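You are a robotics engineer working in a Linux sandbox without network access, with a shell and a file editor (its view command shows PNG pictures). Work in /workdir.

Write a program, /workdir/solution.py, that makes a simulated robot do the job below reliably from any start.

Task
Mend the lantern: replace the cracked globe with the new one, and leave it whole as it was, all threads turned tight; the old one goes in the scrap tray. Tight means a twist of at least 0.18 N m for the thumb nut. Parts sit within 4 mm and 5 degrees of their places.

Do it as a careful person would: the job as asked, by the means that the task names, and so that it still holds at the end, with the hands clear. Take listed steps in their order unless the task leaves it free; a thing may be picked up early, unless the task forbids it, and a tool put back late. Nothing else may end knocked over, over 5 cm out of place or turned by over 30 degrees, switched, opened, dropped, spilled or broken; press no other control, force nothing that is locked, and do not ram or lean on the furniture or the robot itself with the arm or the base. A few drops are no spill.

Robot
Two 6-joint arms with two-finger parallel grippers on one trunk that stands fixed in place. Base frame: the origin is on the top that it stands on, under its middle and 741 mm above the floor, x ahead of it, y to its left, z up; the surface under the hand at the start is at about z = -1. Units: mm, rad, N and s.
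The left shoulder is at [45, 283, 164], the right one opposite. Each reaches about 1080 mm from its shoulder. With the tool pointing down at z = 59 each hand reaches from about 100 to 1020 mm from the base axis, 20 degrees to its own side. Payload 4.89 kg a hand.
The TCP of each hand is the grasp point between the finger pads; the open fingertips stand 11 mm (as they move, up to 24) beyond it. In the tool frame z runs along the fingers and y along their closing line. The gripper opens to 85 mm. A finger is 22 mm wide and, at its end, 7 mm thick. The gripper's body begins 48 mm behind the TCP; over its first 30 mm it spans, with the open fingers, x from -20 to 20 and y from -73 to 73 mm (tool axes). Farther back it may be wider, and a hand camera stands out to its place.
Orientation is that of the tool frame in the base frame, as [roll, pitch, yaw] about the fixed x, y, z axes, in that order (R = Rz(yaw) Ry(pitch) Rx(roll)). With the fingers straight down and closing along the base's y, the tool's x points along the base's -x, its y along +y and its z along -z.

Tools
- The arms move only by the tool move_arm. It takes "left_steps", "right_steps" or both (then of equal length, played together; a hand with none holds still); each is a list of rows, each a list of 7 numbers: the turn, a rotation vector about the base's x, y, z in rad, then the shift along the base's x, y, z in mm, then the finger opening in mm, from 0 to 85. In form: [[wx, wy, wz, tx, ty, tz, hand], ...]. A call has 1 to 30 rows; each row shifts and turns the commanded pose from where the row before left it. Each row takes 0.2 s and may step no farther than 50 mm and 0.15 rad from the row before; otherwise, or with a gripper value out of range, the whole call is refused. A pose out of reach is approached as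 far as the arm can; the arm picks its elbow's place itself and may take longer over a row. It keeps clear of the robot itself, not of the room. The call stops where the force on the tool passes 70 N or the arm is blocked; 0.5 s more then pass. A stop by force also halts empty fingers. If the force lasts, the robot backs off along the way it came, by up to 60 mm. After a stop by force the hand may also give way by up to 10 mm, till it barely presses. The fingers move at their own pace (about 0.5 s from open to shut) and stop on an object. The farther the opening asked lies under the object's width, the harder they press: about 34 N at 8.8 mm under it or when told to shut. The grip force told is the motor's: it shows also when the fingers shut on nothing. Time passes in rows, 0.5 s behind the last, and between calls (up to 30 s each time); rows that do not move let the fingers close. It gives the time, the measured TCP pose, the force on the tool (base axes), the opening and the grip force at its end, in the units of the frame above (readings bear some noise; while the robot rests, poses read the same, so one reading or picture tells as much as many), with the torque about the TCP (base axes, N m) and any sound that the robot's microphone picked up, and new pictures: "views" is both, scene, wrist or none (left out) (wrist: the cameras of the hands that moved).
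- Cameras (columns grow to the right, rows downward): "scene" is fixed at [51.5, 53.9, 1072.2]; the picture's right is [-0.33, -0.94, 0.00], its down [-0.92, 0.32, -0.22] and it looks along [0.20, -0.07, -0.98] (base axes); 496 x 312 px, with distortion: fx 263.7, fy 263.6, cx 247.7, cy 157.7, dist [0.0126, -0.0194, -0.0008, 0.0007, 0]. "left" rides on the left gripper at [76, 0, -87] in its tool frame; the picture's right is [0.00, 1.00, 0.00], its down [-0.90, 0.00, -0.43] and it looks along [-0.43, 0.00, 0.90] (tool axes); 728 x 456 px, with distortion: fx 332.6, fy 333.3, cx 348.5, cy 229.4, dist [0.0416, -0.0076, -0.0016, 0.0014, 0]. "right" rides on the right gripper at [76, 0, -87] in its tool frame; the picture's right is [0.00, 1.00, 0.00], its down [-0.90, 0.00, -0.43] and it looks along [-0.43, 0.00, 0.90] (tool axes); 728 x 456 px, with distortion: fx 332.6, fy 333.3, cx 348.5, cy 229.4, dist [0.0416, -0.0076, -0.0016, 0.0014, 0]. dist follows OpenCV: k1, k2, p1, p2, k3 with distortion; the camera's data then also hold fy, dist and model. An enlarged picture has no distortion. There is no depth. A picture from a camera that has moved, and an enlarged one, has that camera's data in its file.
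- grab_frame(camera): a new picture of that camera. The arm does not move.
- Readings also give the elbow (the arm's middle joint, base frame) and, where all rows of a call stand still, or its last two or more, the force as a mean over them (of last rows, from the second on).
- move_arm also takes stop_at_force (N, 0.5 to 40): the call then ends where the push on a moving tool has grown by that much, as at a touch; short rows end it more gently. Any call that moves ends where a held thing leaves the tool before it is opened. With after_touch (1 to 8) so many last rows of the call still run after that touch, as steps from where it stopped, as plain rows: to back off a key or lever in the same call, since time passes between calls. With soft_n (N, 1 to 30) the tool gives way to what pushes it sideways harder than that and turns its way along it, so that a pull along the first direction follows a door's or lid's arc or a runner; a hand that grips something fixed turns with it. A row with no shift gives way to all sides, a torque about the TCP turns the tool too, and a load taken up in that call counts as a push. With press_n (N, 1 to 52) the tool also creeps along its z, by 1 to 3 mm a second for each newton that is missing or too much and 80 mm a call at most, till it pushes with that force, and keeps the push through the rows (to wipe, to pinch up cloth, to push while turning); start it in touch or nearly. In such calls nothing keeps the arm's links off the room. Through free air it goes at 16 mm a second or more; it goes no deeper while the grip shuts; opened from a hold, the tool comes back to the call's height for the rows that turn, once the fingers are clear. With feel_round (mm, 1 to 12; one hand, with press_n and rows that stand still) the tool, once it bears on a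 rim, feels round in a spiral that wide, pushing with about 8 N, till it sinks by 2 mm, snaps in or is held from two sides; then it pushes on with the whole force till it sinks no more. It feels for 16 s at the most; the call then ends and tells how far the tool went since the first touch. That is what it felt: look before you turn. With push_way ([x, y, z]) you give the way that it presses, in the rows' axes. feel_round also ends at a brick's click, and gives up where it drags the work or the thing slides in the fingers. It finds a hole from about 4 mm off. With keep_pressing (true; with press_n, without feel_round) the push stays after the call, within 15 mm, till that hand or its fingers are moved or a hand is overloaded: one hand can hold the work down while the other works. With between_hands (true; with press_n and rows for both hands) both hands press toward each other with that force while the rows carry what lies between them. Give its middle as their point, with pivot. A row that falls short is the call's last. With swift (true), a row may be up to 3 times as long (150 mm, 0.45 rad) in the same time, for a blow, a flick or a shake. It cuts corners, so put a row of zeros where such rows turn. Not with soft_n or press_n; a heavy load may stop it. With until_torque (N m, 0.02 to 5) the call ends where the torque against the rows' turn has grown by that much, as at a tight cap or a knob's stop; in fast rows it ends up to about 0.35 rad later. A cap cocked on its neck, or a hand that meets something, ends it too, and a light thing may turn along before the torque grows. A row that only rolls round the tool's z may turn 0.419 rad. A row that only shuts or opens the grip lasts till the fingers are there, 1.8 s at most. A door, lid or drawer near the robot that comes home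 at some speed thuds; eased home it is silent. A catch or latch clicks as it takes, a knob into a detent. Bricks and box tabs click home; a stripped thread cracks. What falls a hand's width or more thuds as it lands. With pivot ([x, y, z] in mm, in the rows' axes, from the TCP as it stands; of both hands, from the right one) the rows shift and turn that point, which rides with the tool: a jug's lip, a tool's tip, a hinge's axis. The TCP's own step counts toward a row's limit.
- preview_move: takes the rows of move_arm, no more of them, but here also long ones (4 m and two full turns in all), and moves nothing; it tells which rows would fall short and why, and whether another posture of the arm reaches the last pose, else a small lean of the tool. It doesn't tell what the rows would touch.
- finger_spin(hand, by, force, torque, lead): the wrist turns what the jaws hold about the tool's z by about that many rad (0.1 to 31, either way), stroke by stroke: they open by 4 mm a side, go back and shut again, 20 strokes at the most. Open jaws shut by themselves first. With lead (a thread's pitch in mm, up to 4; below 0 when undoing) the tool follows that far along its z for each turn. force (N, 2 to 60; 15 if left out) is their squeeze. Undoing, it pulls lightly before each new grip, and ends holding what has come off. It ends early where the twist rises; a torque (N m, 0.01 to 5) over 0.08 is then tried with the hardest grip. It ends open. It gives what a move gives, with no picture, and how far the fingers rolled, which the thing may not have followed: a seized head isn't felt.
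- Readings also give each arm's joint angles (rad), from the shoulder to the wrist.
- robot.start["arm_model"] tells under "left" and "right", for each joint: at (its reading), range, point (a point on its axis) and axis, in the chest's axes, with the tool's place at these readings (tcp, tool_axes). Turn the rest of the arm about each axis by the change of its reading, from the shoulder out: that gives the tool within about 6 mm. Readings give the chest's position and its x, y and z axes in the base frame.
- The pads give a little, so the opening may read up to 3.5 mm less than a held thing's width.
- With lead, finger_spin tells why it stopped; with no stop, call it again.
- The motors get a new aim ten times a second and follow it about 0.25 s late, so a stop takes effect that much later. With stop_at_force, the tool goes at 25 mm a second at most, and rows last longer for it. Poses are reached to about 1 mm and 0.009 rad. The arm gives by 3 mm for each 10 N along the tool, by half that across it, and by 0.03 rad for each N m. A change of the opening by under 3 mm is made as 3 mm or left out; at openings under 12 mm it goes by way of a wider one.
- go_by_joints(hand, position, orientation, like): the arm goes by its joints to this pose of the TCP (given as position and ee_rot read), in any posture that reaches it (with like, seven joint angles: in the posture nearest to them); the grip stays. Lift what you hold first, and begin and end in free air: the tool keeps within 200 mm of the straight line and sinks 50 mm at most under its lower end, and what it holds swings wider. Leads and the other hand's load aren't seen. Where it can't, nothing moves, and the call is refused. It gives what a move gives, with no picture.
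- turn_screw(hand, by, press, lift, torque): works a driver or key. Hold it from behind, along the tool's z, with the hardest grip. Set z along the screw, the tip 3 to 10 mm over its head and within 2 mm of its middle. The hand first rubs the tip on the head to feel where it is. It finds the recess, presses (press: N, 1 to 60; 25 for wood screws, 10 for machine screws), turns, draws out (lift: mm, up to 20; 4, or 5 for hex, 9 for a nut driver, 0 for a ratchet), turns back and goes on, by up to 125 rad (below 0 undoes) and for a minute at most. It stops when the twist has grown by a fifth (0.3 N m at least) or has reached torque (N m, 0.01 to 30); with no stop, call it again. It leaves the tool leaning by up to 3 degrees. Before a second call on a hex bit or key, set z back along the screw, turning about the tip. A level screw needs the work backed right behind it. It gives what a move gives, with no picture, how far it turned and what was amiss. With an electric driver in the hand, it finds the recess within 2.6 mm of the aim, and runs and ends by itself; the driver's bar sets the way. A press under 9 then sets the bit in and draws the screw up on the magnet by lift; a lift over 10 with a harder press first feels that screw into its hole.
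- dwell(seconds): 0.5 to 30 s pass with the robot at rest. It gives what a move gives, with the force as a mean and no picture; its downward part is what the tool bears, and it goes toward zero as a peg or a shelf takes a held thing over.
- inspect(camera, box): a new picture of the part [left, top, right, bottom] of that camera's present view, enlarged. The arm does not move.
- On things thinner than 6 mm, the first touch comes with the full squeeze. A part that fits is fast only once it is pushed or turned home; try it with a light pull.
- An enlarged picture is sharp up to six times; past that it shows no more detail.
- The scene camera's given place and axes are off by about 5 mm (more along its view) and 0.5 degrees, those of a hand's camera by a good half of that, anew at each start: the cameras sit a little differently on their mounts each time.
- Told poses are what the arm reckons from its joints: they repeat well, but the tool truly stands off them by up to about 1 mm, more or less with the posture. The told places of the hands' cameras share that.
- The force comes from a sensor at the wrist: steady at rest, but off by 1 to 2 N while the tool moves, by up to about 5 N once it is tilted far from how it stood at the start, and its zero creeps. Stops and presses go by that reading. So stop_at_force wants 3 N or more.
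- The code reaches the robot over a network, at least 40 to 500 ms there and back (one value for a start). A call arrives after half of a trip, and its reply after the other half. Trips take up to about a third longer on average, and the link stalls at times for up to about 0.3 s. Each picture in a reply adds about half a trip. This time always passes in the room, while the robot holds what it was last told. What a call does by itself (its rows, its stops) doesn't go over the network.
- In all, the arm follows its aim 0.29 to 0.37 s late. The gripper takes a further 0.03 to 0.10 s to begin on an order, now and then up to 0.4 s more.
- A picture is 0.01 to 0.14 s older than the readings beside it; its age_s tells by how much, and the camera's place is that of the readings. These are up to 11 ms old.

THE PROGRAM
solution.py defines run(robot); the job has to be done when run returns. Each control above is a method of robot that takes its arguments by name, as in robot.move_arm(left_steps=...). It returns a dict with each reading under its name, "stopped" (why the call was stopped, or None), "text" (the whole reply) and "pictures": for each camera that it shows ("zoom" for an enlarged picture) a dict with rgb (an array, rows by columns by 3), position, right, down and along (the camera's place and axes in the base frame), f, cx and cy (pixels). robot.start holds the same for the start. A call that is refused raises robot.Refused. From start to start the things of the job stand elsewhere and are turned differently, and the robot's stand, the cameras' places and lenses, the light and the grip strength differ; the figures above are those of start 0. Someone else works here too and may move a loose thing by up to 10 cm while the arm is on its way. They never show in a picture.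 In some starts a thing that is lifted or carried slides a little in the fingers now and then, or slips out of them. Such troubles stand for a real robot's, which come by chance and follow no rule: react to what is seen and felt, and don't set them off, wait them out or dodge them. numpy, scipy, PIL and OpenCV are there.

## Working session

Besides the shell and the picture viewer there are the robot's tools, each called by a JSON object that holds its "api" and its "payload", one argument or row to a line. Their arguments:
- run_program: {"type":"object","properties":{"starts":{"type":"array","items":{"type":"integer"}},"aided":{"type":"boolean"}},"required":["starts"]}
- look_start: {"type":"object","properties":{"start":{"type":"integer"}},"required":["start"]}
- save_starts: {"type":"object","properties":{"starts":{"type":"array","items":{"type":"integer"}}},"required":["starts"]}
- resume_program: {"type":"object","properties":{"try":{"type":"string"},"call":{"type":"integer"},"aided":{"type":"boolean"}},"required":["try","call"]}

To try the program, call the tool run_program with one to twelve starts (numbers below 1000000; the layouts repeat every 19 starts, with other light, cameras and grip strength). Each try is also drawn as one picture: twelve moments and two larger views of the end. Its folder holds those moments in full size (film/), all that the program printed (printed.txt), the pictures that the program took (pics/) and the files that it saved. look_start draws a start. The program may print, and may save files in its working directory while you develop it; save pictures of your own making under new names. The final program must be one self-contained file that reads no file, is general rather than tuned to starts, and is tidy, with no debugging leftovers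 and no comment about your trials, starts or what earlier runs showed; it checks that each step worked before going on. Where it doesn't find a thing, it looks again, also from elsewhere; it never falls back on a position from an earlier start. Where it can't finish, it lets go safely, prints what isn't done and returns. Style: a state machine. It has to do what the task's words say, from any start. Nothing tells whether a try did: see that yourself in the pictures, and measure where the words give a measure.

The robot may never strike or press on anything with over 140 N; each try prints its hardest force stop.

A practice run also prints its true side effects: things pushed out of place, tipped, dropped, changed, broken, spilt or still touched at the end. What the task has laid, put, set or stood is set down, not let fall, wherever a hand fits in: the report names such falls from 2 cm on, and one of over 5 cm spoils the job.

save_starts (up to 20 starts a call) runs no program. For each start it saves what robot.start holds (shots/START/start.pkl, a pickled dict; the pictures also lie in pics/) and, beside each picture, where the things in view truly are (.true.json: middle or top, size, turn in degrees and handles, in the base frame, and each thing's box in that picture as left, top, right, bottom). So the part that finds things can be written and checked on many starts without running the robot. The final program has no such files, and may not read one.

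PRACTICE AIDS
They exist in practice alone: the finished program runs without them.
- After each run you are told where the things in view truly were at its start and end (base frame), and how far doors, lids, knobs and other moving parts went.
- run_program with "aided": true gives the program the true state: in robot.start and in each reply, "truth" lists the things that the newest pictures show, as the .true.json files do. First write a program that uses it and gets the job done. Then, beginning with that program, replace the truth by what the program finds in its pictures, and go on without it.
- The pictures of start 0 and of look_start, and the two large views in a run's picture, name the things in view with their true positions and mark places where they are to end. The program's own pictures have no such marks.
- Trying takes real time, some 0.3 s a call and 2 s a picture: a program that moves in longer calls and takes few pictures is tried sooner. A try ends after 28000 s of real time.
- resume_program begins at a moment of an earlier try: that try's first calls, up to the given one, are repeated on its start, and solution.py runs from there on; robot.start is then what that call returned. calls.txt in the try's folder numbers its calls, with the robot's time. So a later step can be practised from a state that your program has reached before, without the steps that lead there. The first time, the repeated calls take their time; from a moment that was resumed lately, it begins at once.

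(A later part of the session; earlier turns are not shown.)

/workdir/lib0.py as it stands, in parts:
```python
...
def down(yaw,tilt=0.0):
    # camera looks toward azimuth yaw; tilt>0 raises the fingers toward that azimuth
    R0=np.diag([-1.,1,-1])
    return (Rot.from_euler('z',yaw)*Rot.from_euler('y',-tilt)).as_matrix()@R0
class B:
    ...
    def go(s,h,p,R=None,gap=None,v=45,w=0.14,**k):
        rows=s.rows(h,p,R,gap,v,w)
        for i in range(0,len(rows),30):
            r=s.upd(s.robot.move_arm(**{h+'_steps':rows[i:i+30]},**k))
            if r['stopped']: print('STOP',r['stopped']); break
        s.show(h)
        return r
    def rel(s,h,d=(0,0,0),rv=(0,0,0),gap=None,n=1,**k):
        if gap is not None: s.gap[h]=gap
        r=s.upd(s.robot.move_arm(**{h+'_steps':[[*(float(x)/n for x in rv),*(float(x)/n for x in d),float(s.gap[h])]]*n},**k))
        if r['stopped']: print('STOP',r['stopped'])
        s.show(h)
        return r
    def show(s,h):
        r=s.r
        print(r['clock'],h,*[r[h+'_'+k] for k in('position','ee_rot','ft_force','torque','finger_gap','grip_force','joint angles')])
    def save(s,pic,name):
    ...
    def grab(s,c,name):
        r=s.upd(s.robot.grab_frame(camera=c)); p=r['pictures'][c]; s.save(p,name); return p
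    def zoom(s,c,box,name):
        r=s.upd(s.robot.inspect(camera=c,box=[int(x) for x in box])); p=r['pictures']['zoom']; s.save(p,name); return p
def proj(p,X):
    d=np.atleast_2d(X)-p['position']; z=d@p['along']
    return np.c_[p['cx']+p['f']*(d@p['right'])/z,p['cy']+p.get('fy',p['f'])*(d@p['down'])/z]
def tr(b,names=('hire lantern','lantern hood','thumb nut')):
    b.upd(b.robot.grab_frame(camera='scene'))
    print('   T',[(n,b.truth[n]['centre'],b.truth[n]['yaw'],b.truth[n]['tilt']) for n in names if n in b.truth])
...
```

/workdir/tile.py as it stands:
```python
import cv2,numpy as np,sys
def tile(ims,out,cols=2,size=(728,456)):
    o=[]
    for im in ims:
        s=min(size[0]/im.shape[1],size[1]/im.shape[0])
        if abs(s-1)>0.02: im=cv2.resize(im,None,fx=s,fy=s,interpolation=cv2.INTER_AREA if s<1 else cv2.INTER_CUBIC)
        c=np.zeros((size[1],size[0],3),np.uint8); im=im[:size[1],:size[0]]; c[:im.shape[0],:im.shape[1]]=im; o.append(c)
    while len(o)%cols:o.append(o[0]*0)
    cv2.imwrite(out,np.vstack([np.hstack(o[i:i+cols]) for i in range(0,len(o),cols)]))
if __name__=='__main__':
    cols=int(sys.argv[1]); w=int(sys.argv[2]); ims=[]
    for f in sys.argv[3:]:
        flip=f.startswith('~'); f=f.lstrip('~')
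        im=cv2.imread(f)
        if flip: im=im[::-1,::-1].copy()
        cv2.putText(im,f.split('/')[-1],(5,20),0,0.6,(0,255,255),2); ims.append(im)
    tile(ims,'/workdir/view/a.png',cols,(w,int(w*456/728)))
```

{"api": "run_program", "payload": {
  "starts": [11],
  "aided": true
}}

```text
start 11: the program ran to its end; ended at 108 s after 76 calls; force stops 0; side effects: wl nut is still touched; picture: runs/006_start11/film.png
truly, at the start (base frame, mm): hire lantern middle [269.0, 121.0, 93.0], turned -101.0 degrees; new globe middle [333.0, -30.0, 29.0], turned -52.0 degrees; lantern hood middle [269.0, 121.0, 164.0], turned -101.0 degrees; thumb nut middle [269.0, 121.0, 189.0], turned -101.0 degrees; cracked globe middle [269.0, 121.0, 109.0], turned -101.0 degrees; lantern leaflet middle [598.0, 89.0, 125.0], turned -68.0 degrees
truly, at the end (base frame, mm): hire lantern middle [269.0, 121.0, 93.0], turned -89.0 degrees; new globe middle [333.0, -30.0, 29.0], turned -52.0 degrees; lantern hood middle [269.0, 121.0, 164.0], turned -89.0 degrees; thumb nut middle [269.0, 121.0, 195.0], turned 11.0 degrees; cracked globe middle [269.0, 121.0, 109.0], turned -89.0 degrees; scrap tray inside top [293.0, 292.0, -4.0], turned -89.0 degrees; scrap tray middle [293.0, 292.0, 7.0], turned -89.0 degrees; lantern leaflet middle [598.0, 89.0, 125.0], turned -68.0 degrees
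] 27.6 39.5 [0.967, 0.215, 0.0, 1.676, 1.895, 1.567, 0.251]
95.9 right [269.0, 120.7, 214.3] [3.138, 0.0, -2.168] [-0.1, 0.0, 3.7] [-0.08, 0.06, -0.02] 27.6 39.7 [0.967, 0.216, 0.0, 1.672, 1.89, 1.567, -0.007]
   T [('hire lantern', [269.0, 121.0, 93.0], -89.0, 0), ('lantern hood', [269.0, 121.0, 164.0], -89.0, 0), ('thumb nut', [269.0, 121.0, 195.0], -132.0, 0)]
97.2 right [269.3, 120.7, 214.5] [3.138, 0.0, -1.921] [-0.7, 0.0, 3.0] [-0.02, -0.09, -0.02] 27.6 40.1 [0.967, 0.216, 0.0, 1.67, 1.888, 1.567, -0.253]
98.3 right [269.3, 120.7, 214.5] [3.136, 0.002, -1.674] [0.2, 0.7, 3.9] [-0.14, 0.04, -0.03] 27.6 40.0 [0.967, 0.218, 0.0, 1.67, 1.887, 1.566, -0.501]
99.5 right [269.3, 120.7, 214.6] [3.136, 0.002, -1.422] [-0.2, 0.5, 3.4] [-0.12, 0.0, -0.02] 27.6 39.6 [0.967, 0.218, 0.0, 1.669, 1.885, 1.566, -0.752]
   T [('hire lantern', [269.0, 121.0, 93.0], -89.0, 0), ('lantern hood', [269.0, 121.0, 164.0], -89.0, 0), ('thumb nut', [269.0, 121.0, 195.0], -90.0, 0)]
100.7 right [269.4, 120.7, 214.6] [3.136, 0.002, -1.173] [-0.5, -0.7, 3.3] [0.06, -0.07, -0.02] 27.6 39.7 [0.967, 0.218, 0.0, 1.669, 1.883, 1.566, -1.004]
101.9 right [269.5, 120.7, 214.6] [3.136, 0.002, -0.924] [-0.2, 0.2, 3.5] [-0.07, -0.05, -0.01] 27.6 39.5 [0.967, 0.22, 0.0, 1.667, 1.881, 1.567, -1.251]
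103.0 right [269.6, 120.7, 214.6] [3.136, 0.002, -0.675] [-0.3, -0.3, 3.6] [0.01, -0.05, 0.0] 27.6 39.6 [0.967, 0.22, 0.0, 1.667, 1.881, 1.569, -1.499]
   T [('hire lantern', [269.0, 121.0, 93.0], -89.0, 0), ('lantern hood', [269.0, 121.0, 164.0], -89.0, 0), ('thumb nut', [269.0, 121.0, 195.0], -47.0, 0)]
104.3 right [269.6, 120.7, 214.6] [3.136, 0.002, -0.426] [0.3, 0.4, 3.6] [-0.09, 0.07, -0.01] 27.6 39.7 [0.967, 0.22, 0.0, 1.665, 1.88, 1.569, -1.749]
105.4 right [269.6, 120.7, 214.6] [3.136, 0.002, -0.173] [-0.4, 0.3, 3.5] [-0.09, -0.05, 0.0] 27.6 39.9 [0.969, 0.22, 0.0, 1.665, 1.88, 1.571, -2.0]
106.6 right [269.5, 120.7, 214.6] [3.136, 0.002, 0.079] [-0.4, 0.3, 3.8] [-0.05, -0.02, 0.0] 27.6 40.0 [0.969, 0.22, 0.0, 1.665, 1.88, 1.573, -2.25]
   T [('hire lantern', [269.0, 121.0, 93.0], -89.0, 0), ('lantern hood', [269.0, 121.0, 164.0], -89.0, 0), ('thumb nut', [269.0, 121.0, 195.0], -4.0, 0)]
107.9 right [269.5, 120.7, 214.6] [3.137, 0.002, 0.326] [-0.5, 0.4, 4.0] [-0.08, -0.05, -0.01] 27.6 40.1 [0.97, 0.22, 0.0, 1.665, 1.881, 1.574, -2.499]
   T [('hire lantern', [269.0, 121.0, 93.0], -89.0, 0), ('lantern hood', [269.0, 121.0, 164.0], -89.0, 0), ('thumb nut', [269.0, 121.0, 195.0], 11.0, 0)]
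```

```bash
cd /workdir; d=$(ls -d runs/* | tail -1); echo $d; cat $d/printed.txt | sed -E 's/\[[^]]*, ([-0-9.]+)\]$/j6 \1/'
```

```text
runs/006_start11
2.9 right [298.7, -29.0, 380.2] [3.138, -0.003, 1.611] [0.3, 0.5, 0.4] [-0.08, 0.04, 0.0] 85.3 0.0 j6 2.257
4.8 right [269.1, 121.1, 251.8] [3.141, 0.005, 1.611] [-0.4, -0.5, 0.2] [0.06, -0.06, 0.01] 42.4 0.0 j6 2.501
6.6 right [269.6, 121.4, 208.2] [-3.136, -0.002, 1.616] [-0.3, 0.6, 0.6] [-0.1, -0.05, 0.01] 42.4 0.1 j6 2.492
7.5 right [269.3, 120.3, 208.1] [3.138, 0.0, 1.616] [0.0, 0.1, 0.5] [-0.02, -0.01, 0.01] 42.4 0.0 j6 2.494
9.3 right [269.3, 120.3, 208.3] [3.138, 0.0, 1.616] [3.1, -0.3, 2.9] [-0.07, 0.06, 0.02] 27.6 39.7 j6 2.494
12.1 right [269.1, 120.3, 207.8] [3.14, 0.0, 2.613] [0.0, 0.2, 0.7] [-0.01, -0.02, -0.04] 27.2 39.2 j6 1.497
14.8 right [268.4, 120.5, 208.7] [-3.142, 0.004, 0.33] [-3.6, 0.2, 1.2] [-0.06, -0.03, -0.01] 27.2 39.1 j6 -2.503
   T [('hire lantern', [269.0, 121.0, 94.0], -90.0, 0), ('lantern hood', [269.0, 121.0, 164.0], -90.0, 0), ('thumb nut', [269.0, 121.0, 190.0], 165.0, 0)]
16.1 right [269.0, 120.4, 208.6] [-3.142, 0.004, 0.331] [-0.2, 0.4, 0.3] [-0.07, -0.02, 0.0] 42.4 0.0 j6 -2.506
19.4 right [269.0, 120.3, 208.8] [-3.141, 0.002, 1.611] [-0.6, 0.4, 0.5] [-0.08, -0.08, 0.0] 42.4 0.1 j6 2.499
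20.3 right [269.2, 121.5, 208.8] [-3.141, 0.002, 1.613] [-0.4, 0.2, 0.1] [-0.04, -0.06, 0.0] 42.4 0.1 j6 2.499
21.5 right [268.7, 121.6, 208.9] [-3.14, 0.002, 1.613] [-0.8, 0.9, 0.1] [-0.12, -0.06, 0.0] 27.6 39.6 j6 2.499
24.8 right [269.3, 121.2, 209.6] [-3.14, -0.007, 0.335] [1.9, 0.1, 2.4] [0.02, -0.1, -0.01] 27.6 40.1 j6 -2.506
   T [('hire lantern', [268.0, 121.0, 93.0], -89.0, 0), ('lantern hood', [268.0, 121.0, 164.0], -89.0, 0), ('thumb nut', [268.0, 121.0, 190.0], 92.0, 0)]
26.1 right [268.1, 121.0, 208.3] [3.138, -0.004, 0.334] [-0.4, 0.6, 0.6] [-0.09, -0.07, 0.01] 42.4 0.1 j6 -2.503
29.4 right [268.2, 120.9, 208.5] [-3.142, -0.003, 1.614] [0.1, 0.7, 0.4] [-0.11, 0.0, 0.01] 42.4 0.0 j6 2.496
30.4 right [269.7, 120.7, 209.7] [-3.142, -0.003, 1.616] [-0.3, 0.4, 0.4] [-0.07, -0.05, 0.0] 42.4 0.1 j6 2.492
31.5 right [268.7, 121.3, 209.6] [-3.142, -0.003, 1.616] [-2.4, 1.1, 0.6] [-0.08, -0.03, 0.0] 28.0 40.2 j6 2.494
34.8 right [269.4, 121.2, 210.5] [3.14, 0.002, 0.332] [-1.2, -2.8, 0.4] [-0.06, -0.04, -0.02] 28.0 39.7 j6 -2.505
   T [('hire lantern', [269.0, 121.0, 93.0], -89.0, 0), ('lantern hood', [269.0, 121.0, 164.0], -89.0, 0), ('thumb nut', [269.0, 121.0, 191.0], 19.0, 0)]
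36.1 right [269.4, 121.2, 210.5] [3.14, 0.002, 0.333] [-0.6, 0.3, 0.3] [-0.06, -0.07, -0.01] 42.0 0.0 j6 -2.506
39.4 right [269.5, 121.2, 210.2] [-3.14, 0.004, 1.612] [-0.3, 0.0, 0.2] [0.0, -0.05, 0.0] 42.0 0.0 j6 2.498
40.4 right [269.4, 121.1, 210.0] [-3.141, -0.005, 1.613] [-0.2, 0.6, 0.3] [-0.1, -0.03, 0.01] 42.0 0.0 j6 2.496
41.5 right [268.7, 121.1, 209.9] [3.14, -0.005, 1.613] [-0.8, 0.3, 0.6] [-0.02, -0.03, 0.02] 27.6 39.7 j6 2.498
44.9 right [269.5, 120.9, 210.8] [3.138, -0.005, 0.33] [-1.2, -1.2, 2.7] [0.07, -0.04, -0.02] 27.6 39.8 j6 -2.501
   T [('hire lantern', [269.0, 121.0, 93.0], -89.0, 0), ('lantern hood', [269.0, 121.0, 164.0], -89.0, 0), ('thumb nut', [269.0, 121.0, 192.0], -56.0, 0)]
46.1 right [269.4, 120.8, 209.8] [3.138, -0.005, 0.332] [-0.3, -0.2, 0.3] [0.01, -0.04, 0.02] 42.4 0.0 j6 -2.503
49.5 right [269.6, 120.9, 210.3] [3.138, -0.001, 1.615] [0.1, 0.0, 0.3] [0.0, 0.01, 0.0] 42.4 0.0 j6 2.498
50.4 right [268.1, 121.1, 211.1] [3.138, -0.001, 1.616] [0.3, -0.3, 0.8] [0.04, 0.04, -0.01] 42.4 0.0 j6 2.498
52.2 right [268.6, 121.1, 211.2] [3.14, -0.001, 1.607] [-0.4, 0.2, 0.6] [-0.06, -0.09, 0.01] 27.6 39.1 j6 2.503
55.6 right [269.3, 121.0, 212.2] [3.136, -0.005, 0.328] [1.8, -0.7, 2.3] [-0.08, -0.05, -0.02] 27.6 39.4 j6 -2.498
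   T [('hire lantern', [269.0, 121.0, 93.0], -89.0, 0), ('lantern hood', [269.0, 121.0, 164.0], -89.0, 0), ('thumb nut', [269.0, 121.0, 193.0], -129.0, 0)]
56.8 right [268.4, 121.0, 210.9] [3.14, 0.002, 0.33] [-0.2, 0.2, 0.7] [-0.05, -0.03, 0.01] 42.4 0.0 j6 -2.501
60.2 right [268.4, 121.0, 210.5] [-3.14, -0.002, 1.609] [-0.3, -0.1, 0.8] [0.01, -0.03, 0.0] 42.4 0.0 j6 2.503
61.1 right [269.5, 120.8, 212.7] [-3.14, -0.002, 1.611] [-0.6, -0.1, 0.5] [0.0, -0.08, 0.01] 42.4 0.1 j6 2.499
62.2 right [269.2, 120.8, 212.8] [-3.14, -0.002, 1.611] [-1.9, 0.6, 1.2] [-0.11, 0.0, 0.0] 28.0 39.6 j6 2.499
65.6 right [269.3, 120.9, 213.7] [-3.141, -0.002, 0.332] [-1.8, -3.5, 3.6] [-0.04, -0.06, -0.02] 28.0 40.4 j6 -2.503
   T [('hire lantern', [269.0, 121.0, 93.0], -89.0, 0), ('lantern hood', [269.0, 121.0, 164.0], -89.0, 0), ('thumb nut', [269.0, 121.0, 194.0], 158.0, 0)]
67.3 right [269.3, 120.7, 213.6] [3.142, -0.002, 0.335] [-0.8, -0.2, 0.2] [0.01, -0.11, 0.01] 41.6 0.0 j6 -2.506
70.6 right [269.3, 121.7, 212.3] [3.141, 0.002, 1.613] [-0.8, 0.0, 0.7] [-0.01, -0.12, 0.0] 41.6 0.1 j6 2.498
71.6 right [269.4, 120.6, 213.4] [3.141, 0.002, 1.614] [-0.5, 0.1, 0.3] [-0.03, -0.07, 0.01] 41.6 0.2 j6 2.496
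73.4 right [269.2, 120.7, 213.5] [3.141, 0.002, 1.614] [-1.4, 0.4, 0.6] [-0.02, -0.01, 0.01] 28.0 40.3 j6 2.496
76.7 right [268.8, 120.7, 214.2] [3.14, -0.002, 0.335] [-0.5, 0.0, 3.2] [-0.07, -0.03, -0.03] 28.0 40.2 j6 -2.508
   T [('hire lantern', [269.0, 121.0, 93.0], -89.0, 0), ('lantern hood', [269.0, 121.0, 164.0], -89.0, 0), ('thumb nut', [269.0, 121.0, 194.0], 85.0, 0)]
78.0 right [268.7, 120.5, 213.0] [3.14, -0.002, 0.33] [0.0, 0.2, 0.4] [-0.05, 0.01, 0.0] 42.4 0.1 j6 -2.501
81.3 right [268.8, 120.5, 212.8] [-3.138, 0.0, 1.613] [0.0, 0.2, 1.4] [-0.04, -0.01, 0.0] 42.4 0.0 j6 2.496
82.3 right [268.5, 120.7, 213.8] [3.136, 0.002, 1.613] [0.1, 0.4, 0.4] [-0.08, 0.02, 0.0] 42.4 0.0 j6 2.499
84.1 right [268.7, 120.7, 213.9] [3.135, 0.002, 1.615] [1.0, 0.4, 1.2] [-0.05, -0.06, 0.01] 27.6 39.5 j6 2.499
85.2 right [268.7, 120.7, 214.0] [3.134, 0.002, 1.861] [-0.2, 0.5, 0.7] [-0.09, -0.05, -0.02] 27.6 39.7 j6 2.253
   T [('hire lantern', [269.0, 121.0, 93.0], -89.0, 0), ('lantern hood', [269.0, 121.0, 164.0], -89.0, 0), ('thumb nut', [269.0, 121.0, 194.0], 99.0, 0)]
86.5 right [268.8, 120.7, 214.0] [3.136, 0.0, 2.112] [-0.5, 0.2, 0.8] [-0.04, -0.1, -0.04] 27.6 39.9 j6 2.0
87.6 right [268.9, 120.7, 214.1] [3.138, 0.0, 2.358] [-0.2, -0.1, 0.9] [-0.01, -0.04, -0.03] 27.6 39.8 j6 1.752
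88.8 right [268.9, 120.7, 214.1] [3.138, 0.0, 2.609] [-0.4, 0.1, 0.5] [-0.05, -0.05, -0.03] 27.6 39.2 j6 1.501
   T [('hire lantern', [269.0, 121.0, 93.0], -89.0, 0), ('lantern hood', [269.0, 121.0, 164.0], -89.0, 0), ('thumb nut', [269.0, 121.0, 195.0], 141.0, 0)]
90.0 right [268.9, 120.6, 214.1] [3.136, 0.002, 2.862] [-0.4, 0.3, 0.8] [-0.05, -0.05, -0.02] 27.6 39.5 j6 1.248
91.2 right [268.9, 120.6, 214.2] [3.136, 0.002, 3.108] [-0.9, 0.2, 0.9] [-0.04, -0.13, -0.03] 27.6 39.6 j6 1.002
92.3 right [268.9, 120.6, 214.2] [3.136, 0.002, -2.92] [0.3, -0.2, 0.8] [0.01, 0.03, -0.02] 27.6 40.0 j6 0.747
   T [('hire lantern', [269.0, 121.0, 93.0], -89.0, 0), ('lantern hood', [269.0, 121.0, 164.0], -89.0, 0), ('thumb nut', [269.0, 121.0, 195.0], -175.0, 0)]
93.6 right [268.9, 120.7, 214.3] [3.136, 0.004, -2.67] [-0.5, 0.4, 3.8] [-0.13, -0.03, -0.02] 27.6 39.8 j6 0.496
94.7 right [269.0, 120.7, 214.3] [3.136, 0.003, -2.426] [-0.6, 0.2, 3.5] [-0.1, -0.07, -0.04] 27.6 39.5 j6 0.251
95.9 right [269.0, 120.7, 214.3] [3.138, 0.0, -2.168] [-0.1, 0.0, 3.7] [-0.08, 0.06, -0.02] 27.6 39.7 j6 -0.007
   T [('hire lantern', [269.0, 121.0, 93.0], -89.0, 0), ('lantern hood', [269.0, 121.0, 164.0], -89.0, 0), ('thumb nut', [269.0, 121.0, 195.0], -132.0, 0)]
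97.2 right [269.3, 120.7, 214.5] [3.138, 0.0, -1.921] [-0.7, 0.0, 3.0] [-0.02, -0.09, -0.02] 27.6 40.1 j6 -0.253
98.3 right [269.3, 120.7, 214.5] [3.136, 0.002, -1.674] [0.2, 0.7, 3.9] [-0.14, 0.04, -0.03] 27.6 40.0 j6 -0.501
99.5 right [269.3, 120.7, 214.6] [3.136, 0.002, -1.422] [-0.2, 0.5, 3.4] [-0.12, 0.0, -0.02] 27.6 39.6 j6 -0.752
   T [('hire lantern', [269.0, 121.0, 93.0], -89.0, 0), ('lantern hood', [269.0, 121.0, 164.0], -89.0, 0), ('thumb nut', [269.0, 121.0, 195.0], -90.0, 0)]
100.7 right [269.4, 120.7, 214.6] [3.136, 0.002, -1.173] [-0.5, -0.7, 3.3] [0.06, -0.07, -0.02] 27.6 39.7 j6 -1.004
101.9 right [269.5, 120.7, 214.6] [3.136, 0.002, -0.924] [-0.2, 0.2, 3.5] [-0.07, -0.05, -0.01] 27.6 39.5 j6 -1.251
103.0 right [269.6, 120.7, 214.6] [3.136, 0.002, -0.675] [-0.3, -0.3, 3.6] [0.01, -0.05, 0.0] 27.6 39.6 j6 -1.499
   T [('hire lantern', [269.0, 121.0, 93.0], -89.0, 0), ('lantern hood', [269.0, 121.0, 164.0], -89.0, 0), ('thumb nut', [269.0, 121.0, 195.0], -47.0, 0)]
104.3 right [269.6, 120.7, 214.6] [3.136, 0.002, -0.426] [0.3, 0.4, 3.6] [-0.09, 0.07, -0.01] 27.6 39.7 j6 -1.749
105.4 right [269.6, 120.7, 214.6] [3.136, 0.002, -0.173] [-0.4, 0.3, 3.5] [-0.09, -0.05, 0.0] 27.6 39.9 j6 -2.0
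106.6 right [269.5, 120.7, 214.6] [3.136, 0.002, 0.079] [-0.4, 0.3, 3.8] [-0.05, -0.02, 0.0] 27.6 40.0 j6 -2.25
   T [('hire lantern', [269.0, 121.0, 93.0], -89.0, 0), ('lantern hood', [269.0, 121.0, 164.0], -89.0, 0), ('thumb nut', [269.0, 121.0, 195.0], -4.0, 0)]
107.9 right [269.5, 120.7, 214.6] [3.137, 0.002, 0.326] [-0.5, 0.4, 4.0] [-0.08, -0.05, -0.01] 27.6 40.1 j6 -2.499
   T [('hire lantern', [269.0, 121.0, 93.0], -89.0, 0), ('lantern hood', [269.0, 121.0, 164.0], -89.0, 0), ('thumb nut', [269.0, 121.0, 195.0], 11.0, 0)]
```

```bash
cd /workdir; sed -i "s/,'grip_force','joint angles')\])/,'grip_force')],r[h+'_joint angles'][-1])/" lib0.py; cat lib0.py - > solution.py <<'EOF'
def zm(b,h,X,half,name):
    p=b.robot.grab_frame(camera=h)['pictures'][h]; u=proj(p,X)[0]
    return b.zoom(h,[u[0]-half*1.6,max(0,u[1]-half),u[0]+half*1.6,min(455,u[1]+half)],name)
def run(robot):
    b=B(robot); h='right'; b.gap[h]=0
    L=np.array([269,121,-8.]); z0=-8
    P=lambda z,xy=L:np.array([xy[0],xy[1],z0+z])
    R=down(np.pi/2)
    for i in range(3): b.rel(h,(0,0,2))
    b.rel(h,(0,0,15),n=3)
    b.go(h,P(245),R)
    tr(b)
    zm(b,h,P(215),70,'nut_held')
    zm(b,'scene',P(205),26,'nut_held_s')
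    N=[200,-60];H=[280,-150]
    b.go(h,P(260,N),R)
    b.go(h,P(40,N),R)
    b.rel(h,(0,0,-20),n=10,stop_at_force=4)
    b.rel(h,gap=45); tr(b)
    b.go(h,P(70,N),R)
    zm(b,h,P(10,N),60,'nut_table')
    b.go(h,P(260,N),R,gap=62)
    b.go(h,P(240),R)
    zm(b,h,P(195),70,'hood_on')
    b.go(h,P(195),R,v=10)
    b.go(h,P(195),R,v=10)
    b.rel(h,gap=0)
    zm(b,h,P(195),70,'hood_grip')
    for i in range(3): b.rel(h,(0,0,2))
    b.rel(h,(0,0,55),n=11,stop_at_force=5); tr(b)
    b.grab(h,'hood_held')
    zm(b,'scene',P(190),40,'hood_held_s')
    b.go(h,P(280,H),R)
    b.go(h,P(55,H),R)
    b.rel(h,(0,0,-20),n=10,stop_at_force=4)
    b.rel(h,gap=85); tr(b)
    b.go(h,P(260,H),R)
    b.go(h,P(240),R)
    zm(b,h,P(175),90,'globe_on')
    b.go(h,P(165),R,v=10)
    b.go(h,P(150),R,v=1,stop_at_force=4)
    b.go(h,P(159),R,v=10)
    b.rel(h,gap=52); tr(b,['cracked globe','hire lantern'])
    b.grab(h,'globe_grip')
    for i in range(3): b.rel(h,(0,0,2))
    b.rel(h,(0,0,135),n=20,stop_at_force=5); tr(b,['cracked globe','hire lantern'])
    T=[293,292]
    b.go(h,P(310,T),R)
    b.go(h,P(100,T),R)
    b.rel(h,(0,0,-24),n=12,stop_at_force=4)
    b.rel(h,gap=85); tr(b,['cracked globe','hire lantern'])
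    b.go(h,P(260,T),R)
    b.go(h,P(240),R)
    zm(b,h,P(150),110,'bare')
    zm(b,'scene',P(120),45,'bare_s')
EOF
```

```text
(no output)
```

{"api": "resume_program", "payload": {
  "try": "006_start11",
  "call": 75,
  "aided": true
}}

```text
start 11: the program ran to its end; ended at 180 s after 66 calls; force stops 0; side effects: none; picture: runs/007_start11/film.png
truly, at the start (base frame, mm): hire lantern middle [269.0, 121.0, 93.0], turned -101.0 degrees; new globe middle [333.0, -30.0, 29.0], turned -52.0 degrees; lantern hood middle [269.0, 121.0, 164.0], turned -101.0 degrees; thumb nut middle [269.0, 121.0, 189.0], turned -101.0 degrees; cracked globe middle [269.0, 121.0, 109.0], turned -101.0 degrees; lantern leaflet middle [598.0, 89.0, 125.0], turned -68.0 degrees
truly, at the end (base frame, mm): hire lantern middle [269.0, 121.0, 93.0], turned -89.0 degrees; new globe middle [333.0, -30.0, 29.0], turned -52.0 degrees; lantern hood middle [280.0, -150.0, 9.0], turned -89.0 degrees; thumb nut middle [199.0, -60.0, 0.0], turned -98.0 degrees; cracked globe middle [293.0, 291.0, 33.0], turned -89.0 degrees; scrap tray inside top [293.0, 292.0, -4.0], turned -89.0 degrees; scrap tray middle [293.0, 292.0, 7.0], turned -89.0 degrees; lantern leaflet middle [598.0, 89.0, 125.0], turned -68.0 degrees
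, [280.0, -150.0, 9.0], -89.0, 0), ('thumb nut', [199.0, -60.0, 0.0], -98.0, 0)]
149.4 right [279.8, -149.8, 252.0] [-3.14, 0.0, -1.571] [-0.8, 0.0, 1.1] [0.0, -0.11, 0.01] 84.8 0.1 -1.077
151.6 right [270.2, 121.3, 231.0] [3.138, -0.002, -1.571] [0.0, -0.1, 0.8] [0.02, 0.0, 0.03] 84.8 0.0 -0.604
154.2 right [269.2, 120.7, 158.3] [3.138, 0.002, -1.571] [-0.2, 0.5, 1.1] [-0.08, -0.04, 0.02] 84.8 0.1 -0.604
STOP stopped in row 15 (right hand): the force on the tool changed by as much as was asked; the commanded pose now lies on the row's line, as far along as the tool got
157.7 right [269.2, 120.1, 146.7] [3.138, 0.002, -1.571] [-0.5, 0.4, 2.3] [-0.08, -0.08, 0.03] 84.8 0.1 -0.604
158.6 right [269.3, 121.2, 150.7] [-3.135, 0.0, -1.571] [-0.5, 0.1, 0.6] [-0.01, -0.07, 0.0] 84.8 0.1 -0.6
160.0 right [269.3, 121.2, 150.8] [-3.136, 0.0, -1.571] [-0.3, 0.6, 1.5] [-0.09, -0.05, 0.02] 56.8 18.5 -0.6
   T [('cracked globe', [269.0, 121.0, 109.0], -89.0, 0), ('hire lantern', [269.0, 121.0, 93.0], -89.0, 0)]
161.2 right [269.0, 121.3, 152.8] [-3.136, 0.0, -1.571] [-0.5, 0.3, 0.3] [-0.05, -0.07, 0.01] 56.8 17.9 -0.6
162.1 right [269.1, 121.4, 154.5] [-3.136, 0.0, -1.571] [-0.4, 0.5, -0.2] [-0.07, -0.06, 0.0] 56.8 18.2 -0.6
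163.1 right [269.3, 121.4, 156.7] [-3.135, 0.0, -1.571] [0.2, 0.3, -0.6] [-0.05, 0.03, -0.01] 56.8 18.0 -0.6
169.2 right [268.6, 121.6, 292.8] [-3.136, 0.0, -1.571] [0.0, 0.0, -0.8] [-0.01, -0.01, -0.01] 56.8 18.3 -0.599
   T [('cracked globe', [269.0, 121.0, 251.0], -89.0, 0), ('hire lantern', [269.0, 121.0, 93.0], -89.0, 0)]
170.9 right [292.0, 284.9, 301.2] [3.14, -0.007, -1.57] [-0.9, -0.4, -0.1] [0.04, -0.14, 0.01] 56.8 18.1 -0.499
172.6 right [293.5, 291.1, 92.9] [-3.142, 0.003, -1.571] [-0.4, 0.7, 1.0] [-0.1, -0.06, 0.01] 56.8 18.0 -0.497
STOP stopped in row 11 (right hand): the force on the tool changed by as much as was asked; the commanded pose now lies on the row's line, as far along as the tool got
175.4 right [293.4, 291.2, 74.9] [-3.142, 0.002, -1.571] [-0.4, 0.7, 2.2] [-0.09, -0.04, 0.02] 56.8 18.6 -0.497
176.6 right [293.4, 291.2, 74.8] [-3.142, 0.003, -1.571] [-0.3, 0.7, 1.8] [-0.09, -0.04, 0.03] 85.3 0.0 -0.497
   T [('cracked globe', [293.0, 291.0, 33.0], -89.0, 0), ('hire lantern', [269.0, 121.0, 93.0], -89.0, 0)]
178.2 right [293.3, 291.5, 252.9] [-3.14, 0.003, -1.571] [0.0, 1.1, 0.4] [-0.16, 0.0, -0.01] 85.3 0.0 -0.497
179.8 right [268.7, 121.1, 231.2] [3.141, 0.007, -1.571] [-0.5, 0.8, 1.0] [-0.14, -0.06, 0.01] 85.3 0.0 -0.602
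```

```bash
cd /workdir; d=$(ls -d runs/* | tail -1); echo $d; cat $d/printed.txt; cat > pk.py <<'EOF'
import sys,pickle,cv2
from tile import tile
ims=[]
for f in sys.argv[3:]:
    p=pickle.load(open(f+'.pkl','rb')); im=p['rgb'][:,:,::-1].copy()
    if im.shape[1]>600: im=im[::-1,::-1].copy()
    cv2.putText(im,f.split('/')[-1],(5,20),0,0.7,(0,255,255),2); ims.append(im)
w=int(sys.argv[2]); tile(ims,'/workdir/view/a.png',int(sys.argv[1]),(w,int(w*456/728)))
EOF
cd $d; python3 ../../pk.py 3 560 nut_held nut_held_s nut_table hood_on hood_grip hood_held hood_held_s globe_on globe_grip bare bare_s
```

```text
runs/007_start11
108.8 right [269.4, 120.7, 215.2] [3.136, 0.002, 0.326] [-0.3, 0.3, 0.8] [-0.05, -0.05, 0.0] 27.6 40.3 -2.498
109.7 right [269.5, 120.7, 217.6] [3.136, 0.002, 0.325] [-0.3, 0.2, 0.8] [-0.04, -0.04, 0.01] 27.6 40.3 -2.498
110.7 right [269.6, 121.0, 219.5] [3.136, 0.002, 0.325] [-0.3, 0.1, -0.2] [-0.01, -0.05, 0.0] 27.6 39.6 -2.498
112.0 right [269.4, 120.7, 235.0] [3.136, 0.002, 0.325] [-0.4, 0.5, -0.6] [-0.09, -0.06, 0.0] 27.6 39.4 -2.498
115.6 right [269.5, 121.3, 235.8] [-3.141, -0.004, -1.571] [-0.3, 0.5, 0.4] [-0.07, -0.03, 0.01] 27.6 39.8 -0.602
   T [('hire lantern', [269.0, 121.0, 93.0], -89.0, 0), ('lantern hood', [269.0, 121.0, 164.0], -89.0, 0), ('thumb nut', [269.0, 121.0, 216.0], -98.0, 0)]
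118.0 right [199.4, -60.3, 251.7] [-3.141, -0.002, -1.569] [0.3, 0.7, 0.2] [-0.11, 0.06, 0.0] 27.6 39.2 -0.724
119.8 right [199.6, -60.1, 32.6] [3.142, 0.002, -1.569] [-0.4, 0.2, 0.9] [-0.03, -0.06, 0.02] 27.6 39.8 -0.728
STOP stopped in row 9 (right hand): the force on the tool changed by as much as was asked; the commanded pose now lies on the row's line, as far along as the tool got
122.2 right [199.7, -59.9, 19.7] [3.14, 0.003, -1.569] [-0.9, 0.1, 1.1] [-0.02, -0.13, 0.02] 27.6 39.7 -0.728
123.3 right [199.7, -59.9, 19.7] [3.142, 0.003, -1.569] [-0.5, 0.1, 1.1] [-0.02, -0.08, 0.02] 45.6 0.0 -0.728
   T [('hire lantern', [269.0, 121.0, 93.0], -89.0, 0), ('lantern hood', [269.0, 121.0, 164.0], -89.0, 0), ('thumb nut', [199.0, -60.0, 0.0], -98.0, 0)]
124.4 right [200.4, -60.0, 62.2] [-3.141, 0.005, -1.569] [-0.2, 0.4, 0.0] [-0.06, -0.02, 0.02] 45.6 0.0 -0.73
126.4 right [199.7, -60.5, 251.7] [-3.14, 0.0, -1.578] [-0.3, 0.2, 0.5] [-0.03, -0.02, 0.01] 62.9 0.0 -0.717
128.2 right [268.9, 122.2, 231.7] [-3.14, -0.009, -1.569] [0.2, 0.2, 0.3] [-0.03, 0.03, 0.02] 62.4 0.1 -0.6
130.1 right [268.9, 120.7, 188.3] [3.135, 0.003, -1.569] [-0.5, 0.2, 1.2] [-0.03, -0.07, 0.02] 62.4 0.1 -0.607
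131.1 right [268.9, 120.7, 186.7] [-3.14, 0.003, -1.569] [-0.5, 0.2, 1.2] [-0.02, -0.07, 0.02] 62.4 0.0 -0.604
132.9 right [268.9, 120.6, 186.8] [-3.14, 0.003, -1.569] [0.0, 0.0, 1.2] [-0.02, 0.02, 0.02] 42.0 39.6 -0.604
134.2 right [269.0, 120.7, 188.8] [-3.14, 0.003, -1.569] [-0.5, 0.2, -0.1] [-0.05, -0.07, 0.01] 42.0 39.7 -0.604
135.1 right [268.9, 120.7, 190.6] [-3.14, 0.003, -1.569] [-0.2, 0.6, 0.4] [-0.09, -0.03, 0.01] 42.0 39.6 -0.604
136.0 right [269.0, 120.6, 192.3] [-3.14, 0.003, -1.569] [-0.5, 0.2, -0.5] [-0.04, -0.08, 0.0] 42.0 39.5 -0.604
139.0 right [269.0, 120.7, 247.8] [-3.14, 0.003, -1.569] [-0.7, 0.4, -0.2] [-0.06, -0.09, -0.01] 42.0 39.8 -0.604
   T [('hire lantern', [269.0, 121.0, 93.0], -89.0, 0), ('lantern hood', [269.0, 121.0, 225.0], -89.0, 0), ('thumb nut', [199.0, -60.0, 0.0], -98.0, 0)]
141.6 right [280.3, -149.8, 272.0] [-3.14, 0.0, -1.569] [-0.4, 0.4, 0.3] [-0.07, -0.05, 0.0] 42.0 39.5 -1.079
143.6 right [279.5, -149.7, 47.5] [-3.14, -0.002, -1.569] [0.4, -0.1, 0.4] [0.01, 0.06, 0.03] 42.0 39.9 -1.079
STOP stopped in row 10 (right hand): the force on the tool changed by as much as was asked; the commanded pose now lies on the row's line, as far along as the tool got
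146.1 right [279.6, -150.0, 32.1] [-3.14, -0.002, -1.569] [-0.2, 0.8, 1.6] [-0.09, -0.11, 0.03] 42.0 39.6 -1.079
147.5 right [279.5, -150.1, 32.0] [-3.14, -0.002, -1.571] [-0.1, 0.5, 1.3] [-0.07, 0.0, 0.02] 84.8 0.1 -1.077
   T [('hire lantern', [269.0, 121.0, 93.0], -89.0, 0), ('lantern hood', [280.0, -150.0, 9.0], -89.0, 0), ('thumb nut', [199.0, -60.0, 0.0], -98.0, 0)]
149.4 right [279.8, -149.8, 252.0] [-3.14, 0.0, -1.571] [-0.8, 0.0, 1.1] [0.0, -0.11, 0.01] 84.8 0.1 -1.077
151.6 right [270.2, 121.3, 231.0] [3.138, -0.002, -1.571] [0.0, -0.1, 0.8] [0.02, 0.0, 0.03] 84.8 0.0 -0.604
154.2 right [269.2, 120.7, 158.3] [3.138, 0.002, -1.571] [-0.2, 0.5, 1.1] [-0.08, -0.04, 0.02] 84.8 0.1 -0.604
STOP stopped in row 15 (right hand): the force on the tool changed by as much as was asked; the commanded pose now lies on the row's line, as far along as the tool got
157.7 right [269.2, 120.1, 146.7] [3.138, 0.002, -1.571] [-0.5, 0.4, 2.3] [-0.08, -0.08, 0.03] 84.8 0.1 -0.604
158.6 right [269.3, 121.2, 150.7] [-3.135, 0.0, -1.571] [-0.5, 0.1, 0.6] [-0.01, -0.07, 0.0] 84.8 0.1 -0.6
160.0 right [269.3, 121.2, 150.8] [-3.136, 0.0, -1.571] [-0.3, 0.6, 1.5] [-0.09, -0.05, 0.02] 56.8 18.5 -0.6
   T [('cracked globe', [269.0, 121.0, 109.0], -89.0, 0), ('hire lantern', [269.0, 121.0, 93.0], -89.0, 0)]
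161.2 right [269.0, 121.3, 152.8] [-3.136, 0.0, -1.571] [-0.5, 0.3, 0.3] [-0.05, -0.07, 0.01] 56.8 17.9 -0.6
162.1 right [269.1, 121.4, 154.5] [-3.136, 0.0, -1.571] [-0.4, 0.5, -0.2] [-0.07, -0.06, 0.0] 56.8 18.2 -0.6
163.1 right [269.3, 121.4, 156.7] [-3.135, 0.0, -1.571] [0.2, 0.3, -0.6] [-0.05, 0.03, -0.01] 56.8 18.0 -0.6
169.2 right [268.6, 121.6, 292.8] [-3.136, 0.0, -1.571] [0.0, 0.0, -0.8] [-0.01, -0.01, -0.01] 56.8 18.3 -0.599
   T [('cracked globe', [269.0, 121.0, 251.0], -89.0, 0), ('hire lantern', [269.0, 121.0, 93.0], -89.0, 0)]
170.9 right [292.0, 284.9, 301.2] [3.14, -0.007, -1.57] [-0.9, -0.4, -0.1] [0.04, -0.14, 0.01] 56.8 18.1 -0.499
172.6 right [293.5, 291.1, 92.9] [-3.142, 0.003, -1.571] [-0.4, 0.7, 1.0] [-0.1, -0.06, 0.01] 56.8 18.0 -0.497
STOP stopped in row 11 (right hand): the force on the tool changed by as much as was asked; the commanded pose now lies on the row's line, as far along as the tool got
175.4 right [293.4, 291.2, 74.9] [-3.142, 0.002, -1.571] [-0.4, 0.7, 2.2] [-0.09, -0.04, 0.02] 56.8 18.6 -0.497
176.6 right [293.4, 291.2, 74.8] [-3.142, 0.003, -1.571] [-0.3, 0.7, 1.8] [-0.09, -0.04, 0.03] 85.3 0.0 -0.497
   T [('cracked globe', [293.0, 291.0, 33.0], -89.0, 0), ('hire lantern', [269.0, 121.0, 93.0], -89.0, 0)]
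178.2 right [293.3, 291.5, 252.9] [-3.14, 0.003, -1.571] [0.0, 1.1, 0.4] [-0.16, 0.0, -0.01] 85.3 0.0 -0.497
179.8 right [268.7, 121.1, 231.2] [3.141, 0.007, -1.571] [-0.5, 0.8, 1.0] [-0.14, -0.06, 0.01] 85.3 0.0 -0.602
```

View /workdir/view/a.png

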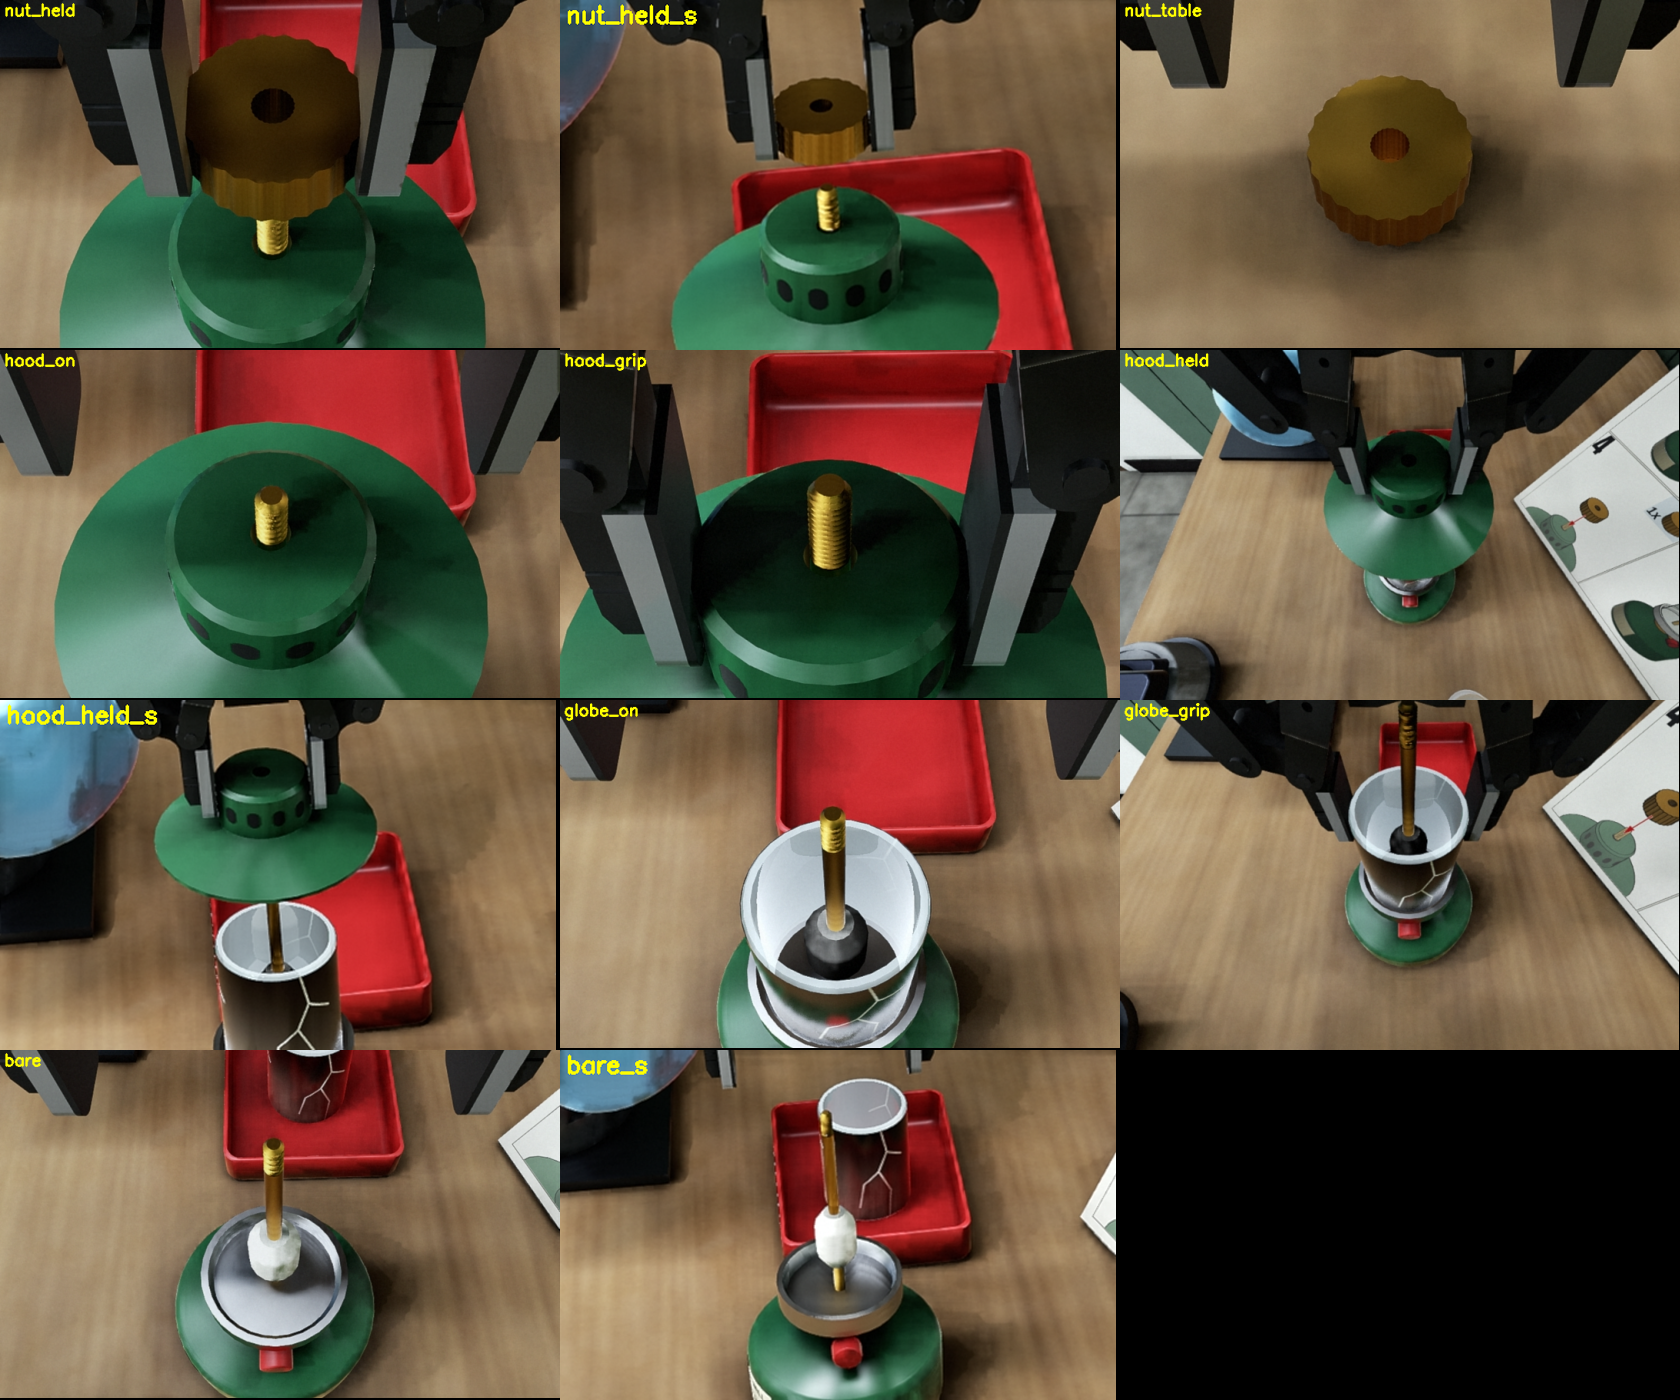

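```bash
cd /workdir; cat >> lib0.py <<'EOF'
def zm(b,h,X,half,name):
    p=b.robot.grab_frame(camera=h)['pictures'][h]; u=proj(p,X)[0]
    return b.zoom(h,[max(0,u[0]-half*1.6),max(0,u[1]-half),u[0]+half*1.6,min(455,u[1]+half)],name)
EOF
sed -i "s/print('STOP',r\['stopped'\])/print('STOP',r['stopped'][:90])/" lib0.py
cat lib0.py - > solution.py <<'EOF'
def run(robot):
    b=B(robot); h='right'
    L=np.array([269,121,-8.]); z0=-8
    P=lambda z,xy=L:np.array([xy[0],xy[1],z0+z])
    R=down(np.pi/2)
    N=[199.5,-60];H=[279.6,-150];G=[333,-30]
    b.go(h,P(260,G),R)
    b.go(h,P(130,G),R)
    b.grab(h,'ng0'); zm(b,h,P(60,G),100,'ng')
    b.go(h,P(79,G),R,v=10)
    b.rel(h,gap=0)
    zm(b,h,P(60,G),130,'ng_grip')
    b.go(h,P(305,G),R)
    b.go(h,P(305),R)
    b.go(h,P(300),R)
    b.grab(h,'ng_over')
    b.go(h,P(185),R,v=15)
    for dx in(4,3,2,0):
        b.go(h,P(180)+[dx,0,0],R,v=5)
        print('globe dx',dx)
        b.rel(h,(0,0,-24),n=12,stop_at_force=4); tr(b,['new globe','hire lantern'])
        if dx: b.rel(h,(0,0,180+z0-b.r['right_position'][2]),n=4)
    b.rel(h,gap=85); tr(b,['new globe','hire lantern'])
    b.go(h,P(260),R); zm(b,h,P(150),100,'ng_on')
    b.go(h,P(260,H),R,gap=62)
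    b.go(h,P(90,H),R); zm(b,h,P(20,H),120,'hood_table')
    b.go(h,P(40,H),R,v=10)
    b.rel(h,gap=0)
    b.go(h,P(265,H),R)
    b.go(h,P(265),R)
    for dx in(5,3,2,1,0):
        b.go(h,P(250)+[dx,0,0],R,v=5)
        print('hood dx',dx)
        b.rel(h,(0,0,-58),n=29,stop_at_force=4); tr(b,['lantern hood','hire lantern'])
        if dx: b.rel(h,(0,0,250+z0-b.r['right_position'][2]),n=8)
    b.rel(h,gap=62); tr(b)
    b.go(h,P(260),R)
    b.go(h,P(260,N),R,gap=45)
    b.go(h,P(60,N),R)
    b.go(h,P(27.5,N),R,v=10)
    b.rel(h,gap=0)
    b.go(h,P(250,N),R)
    b.go(h,P(250),R)
    for dx in(3,2,1.2,0):
        b.go(h,P(235)+[dx,0,0],R,v=5)
        print('nut dx',dx)
        b.rel(h,(0,0,-18),n=18,stop_at_force=5); tr(b,['thumb nut','hire lantern'])
        if dx: b.rel(h,(0,0,235+z0-b.r['right_position'][2]),n=8)
EOF
```

```text
(no output)
```

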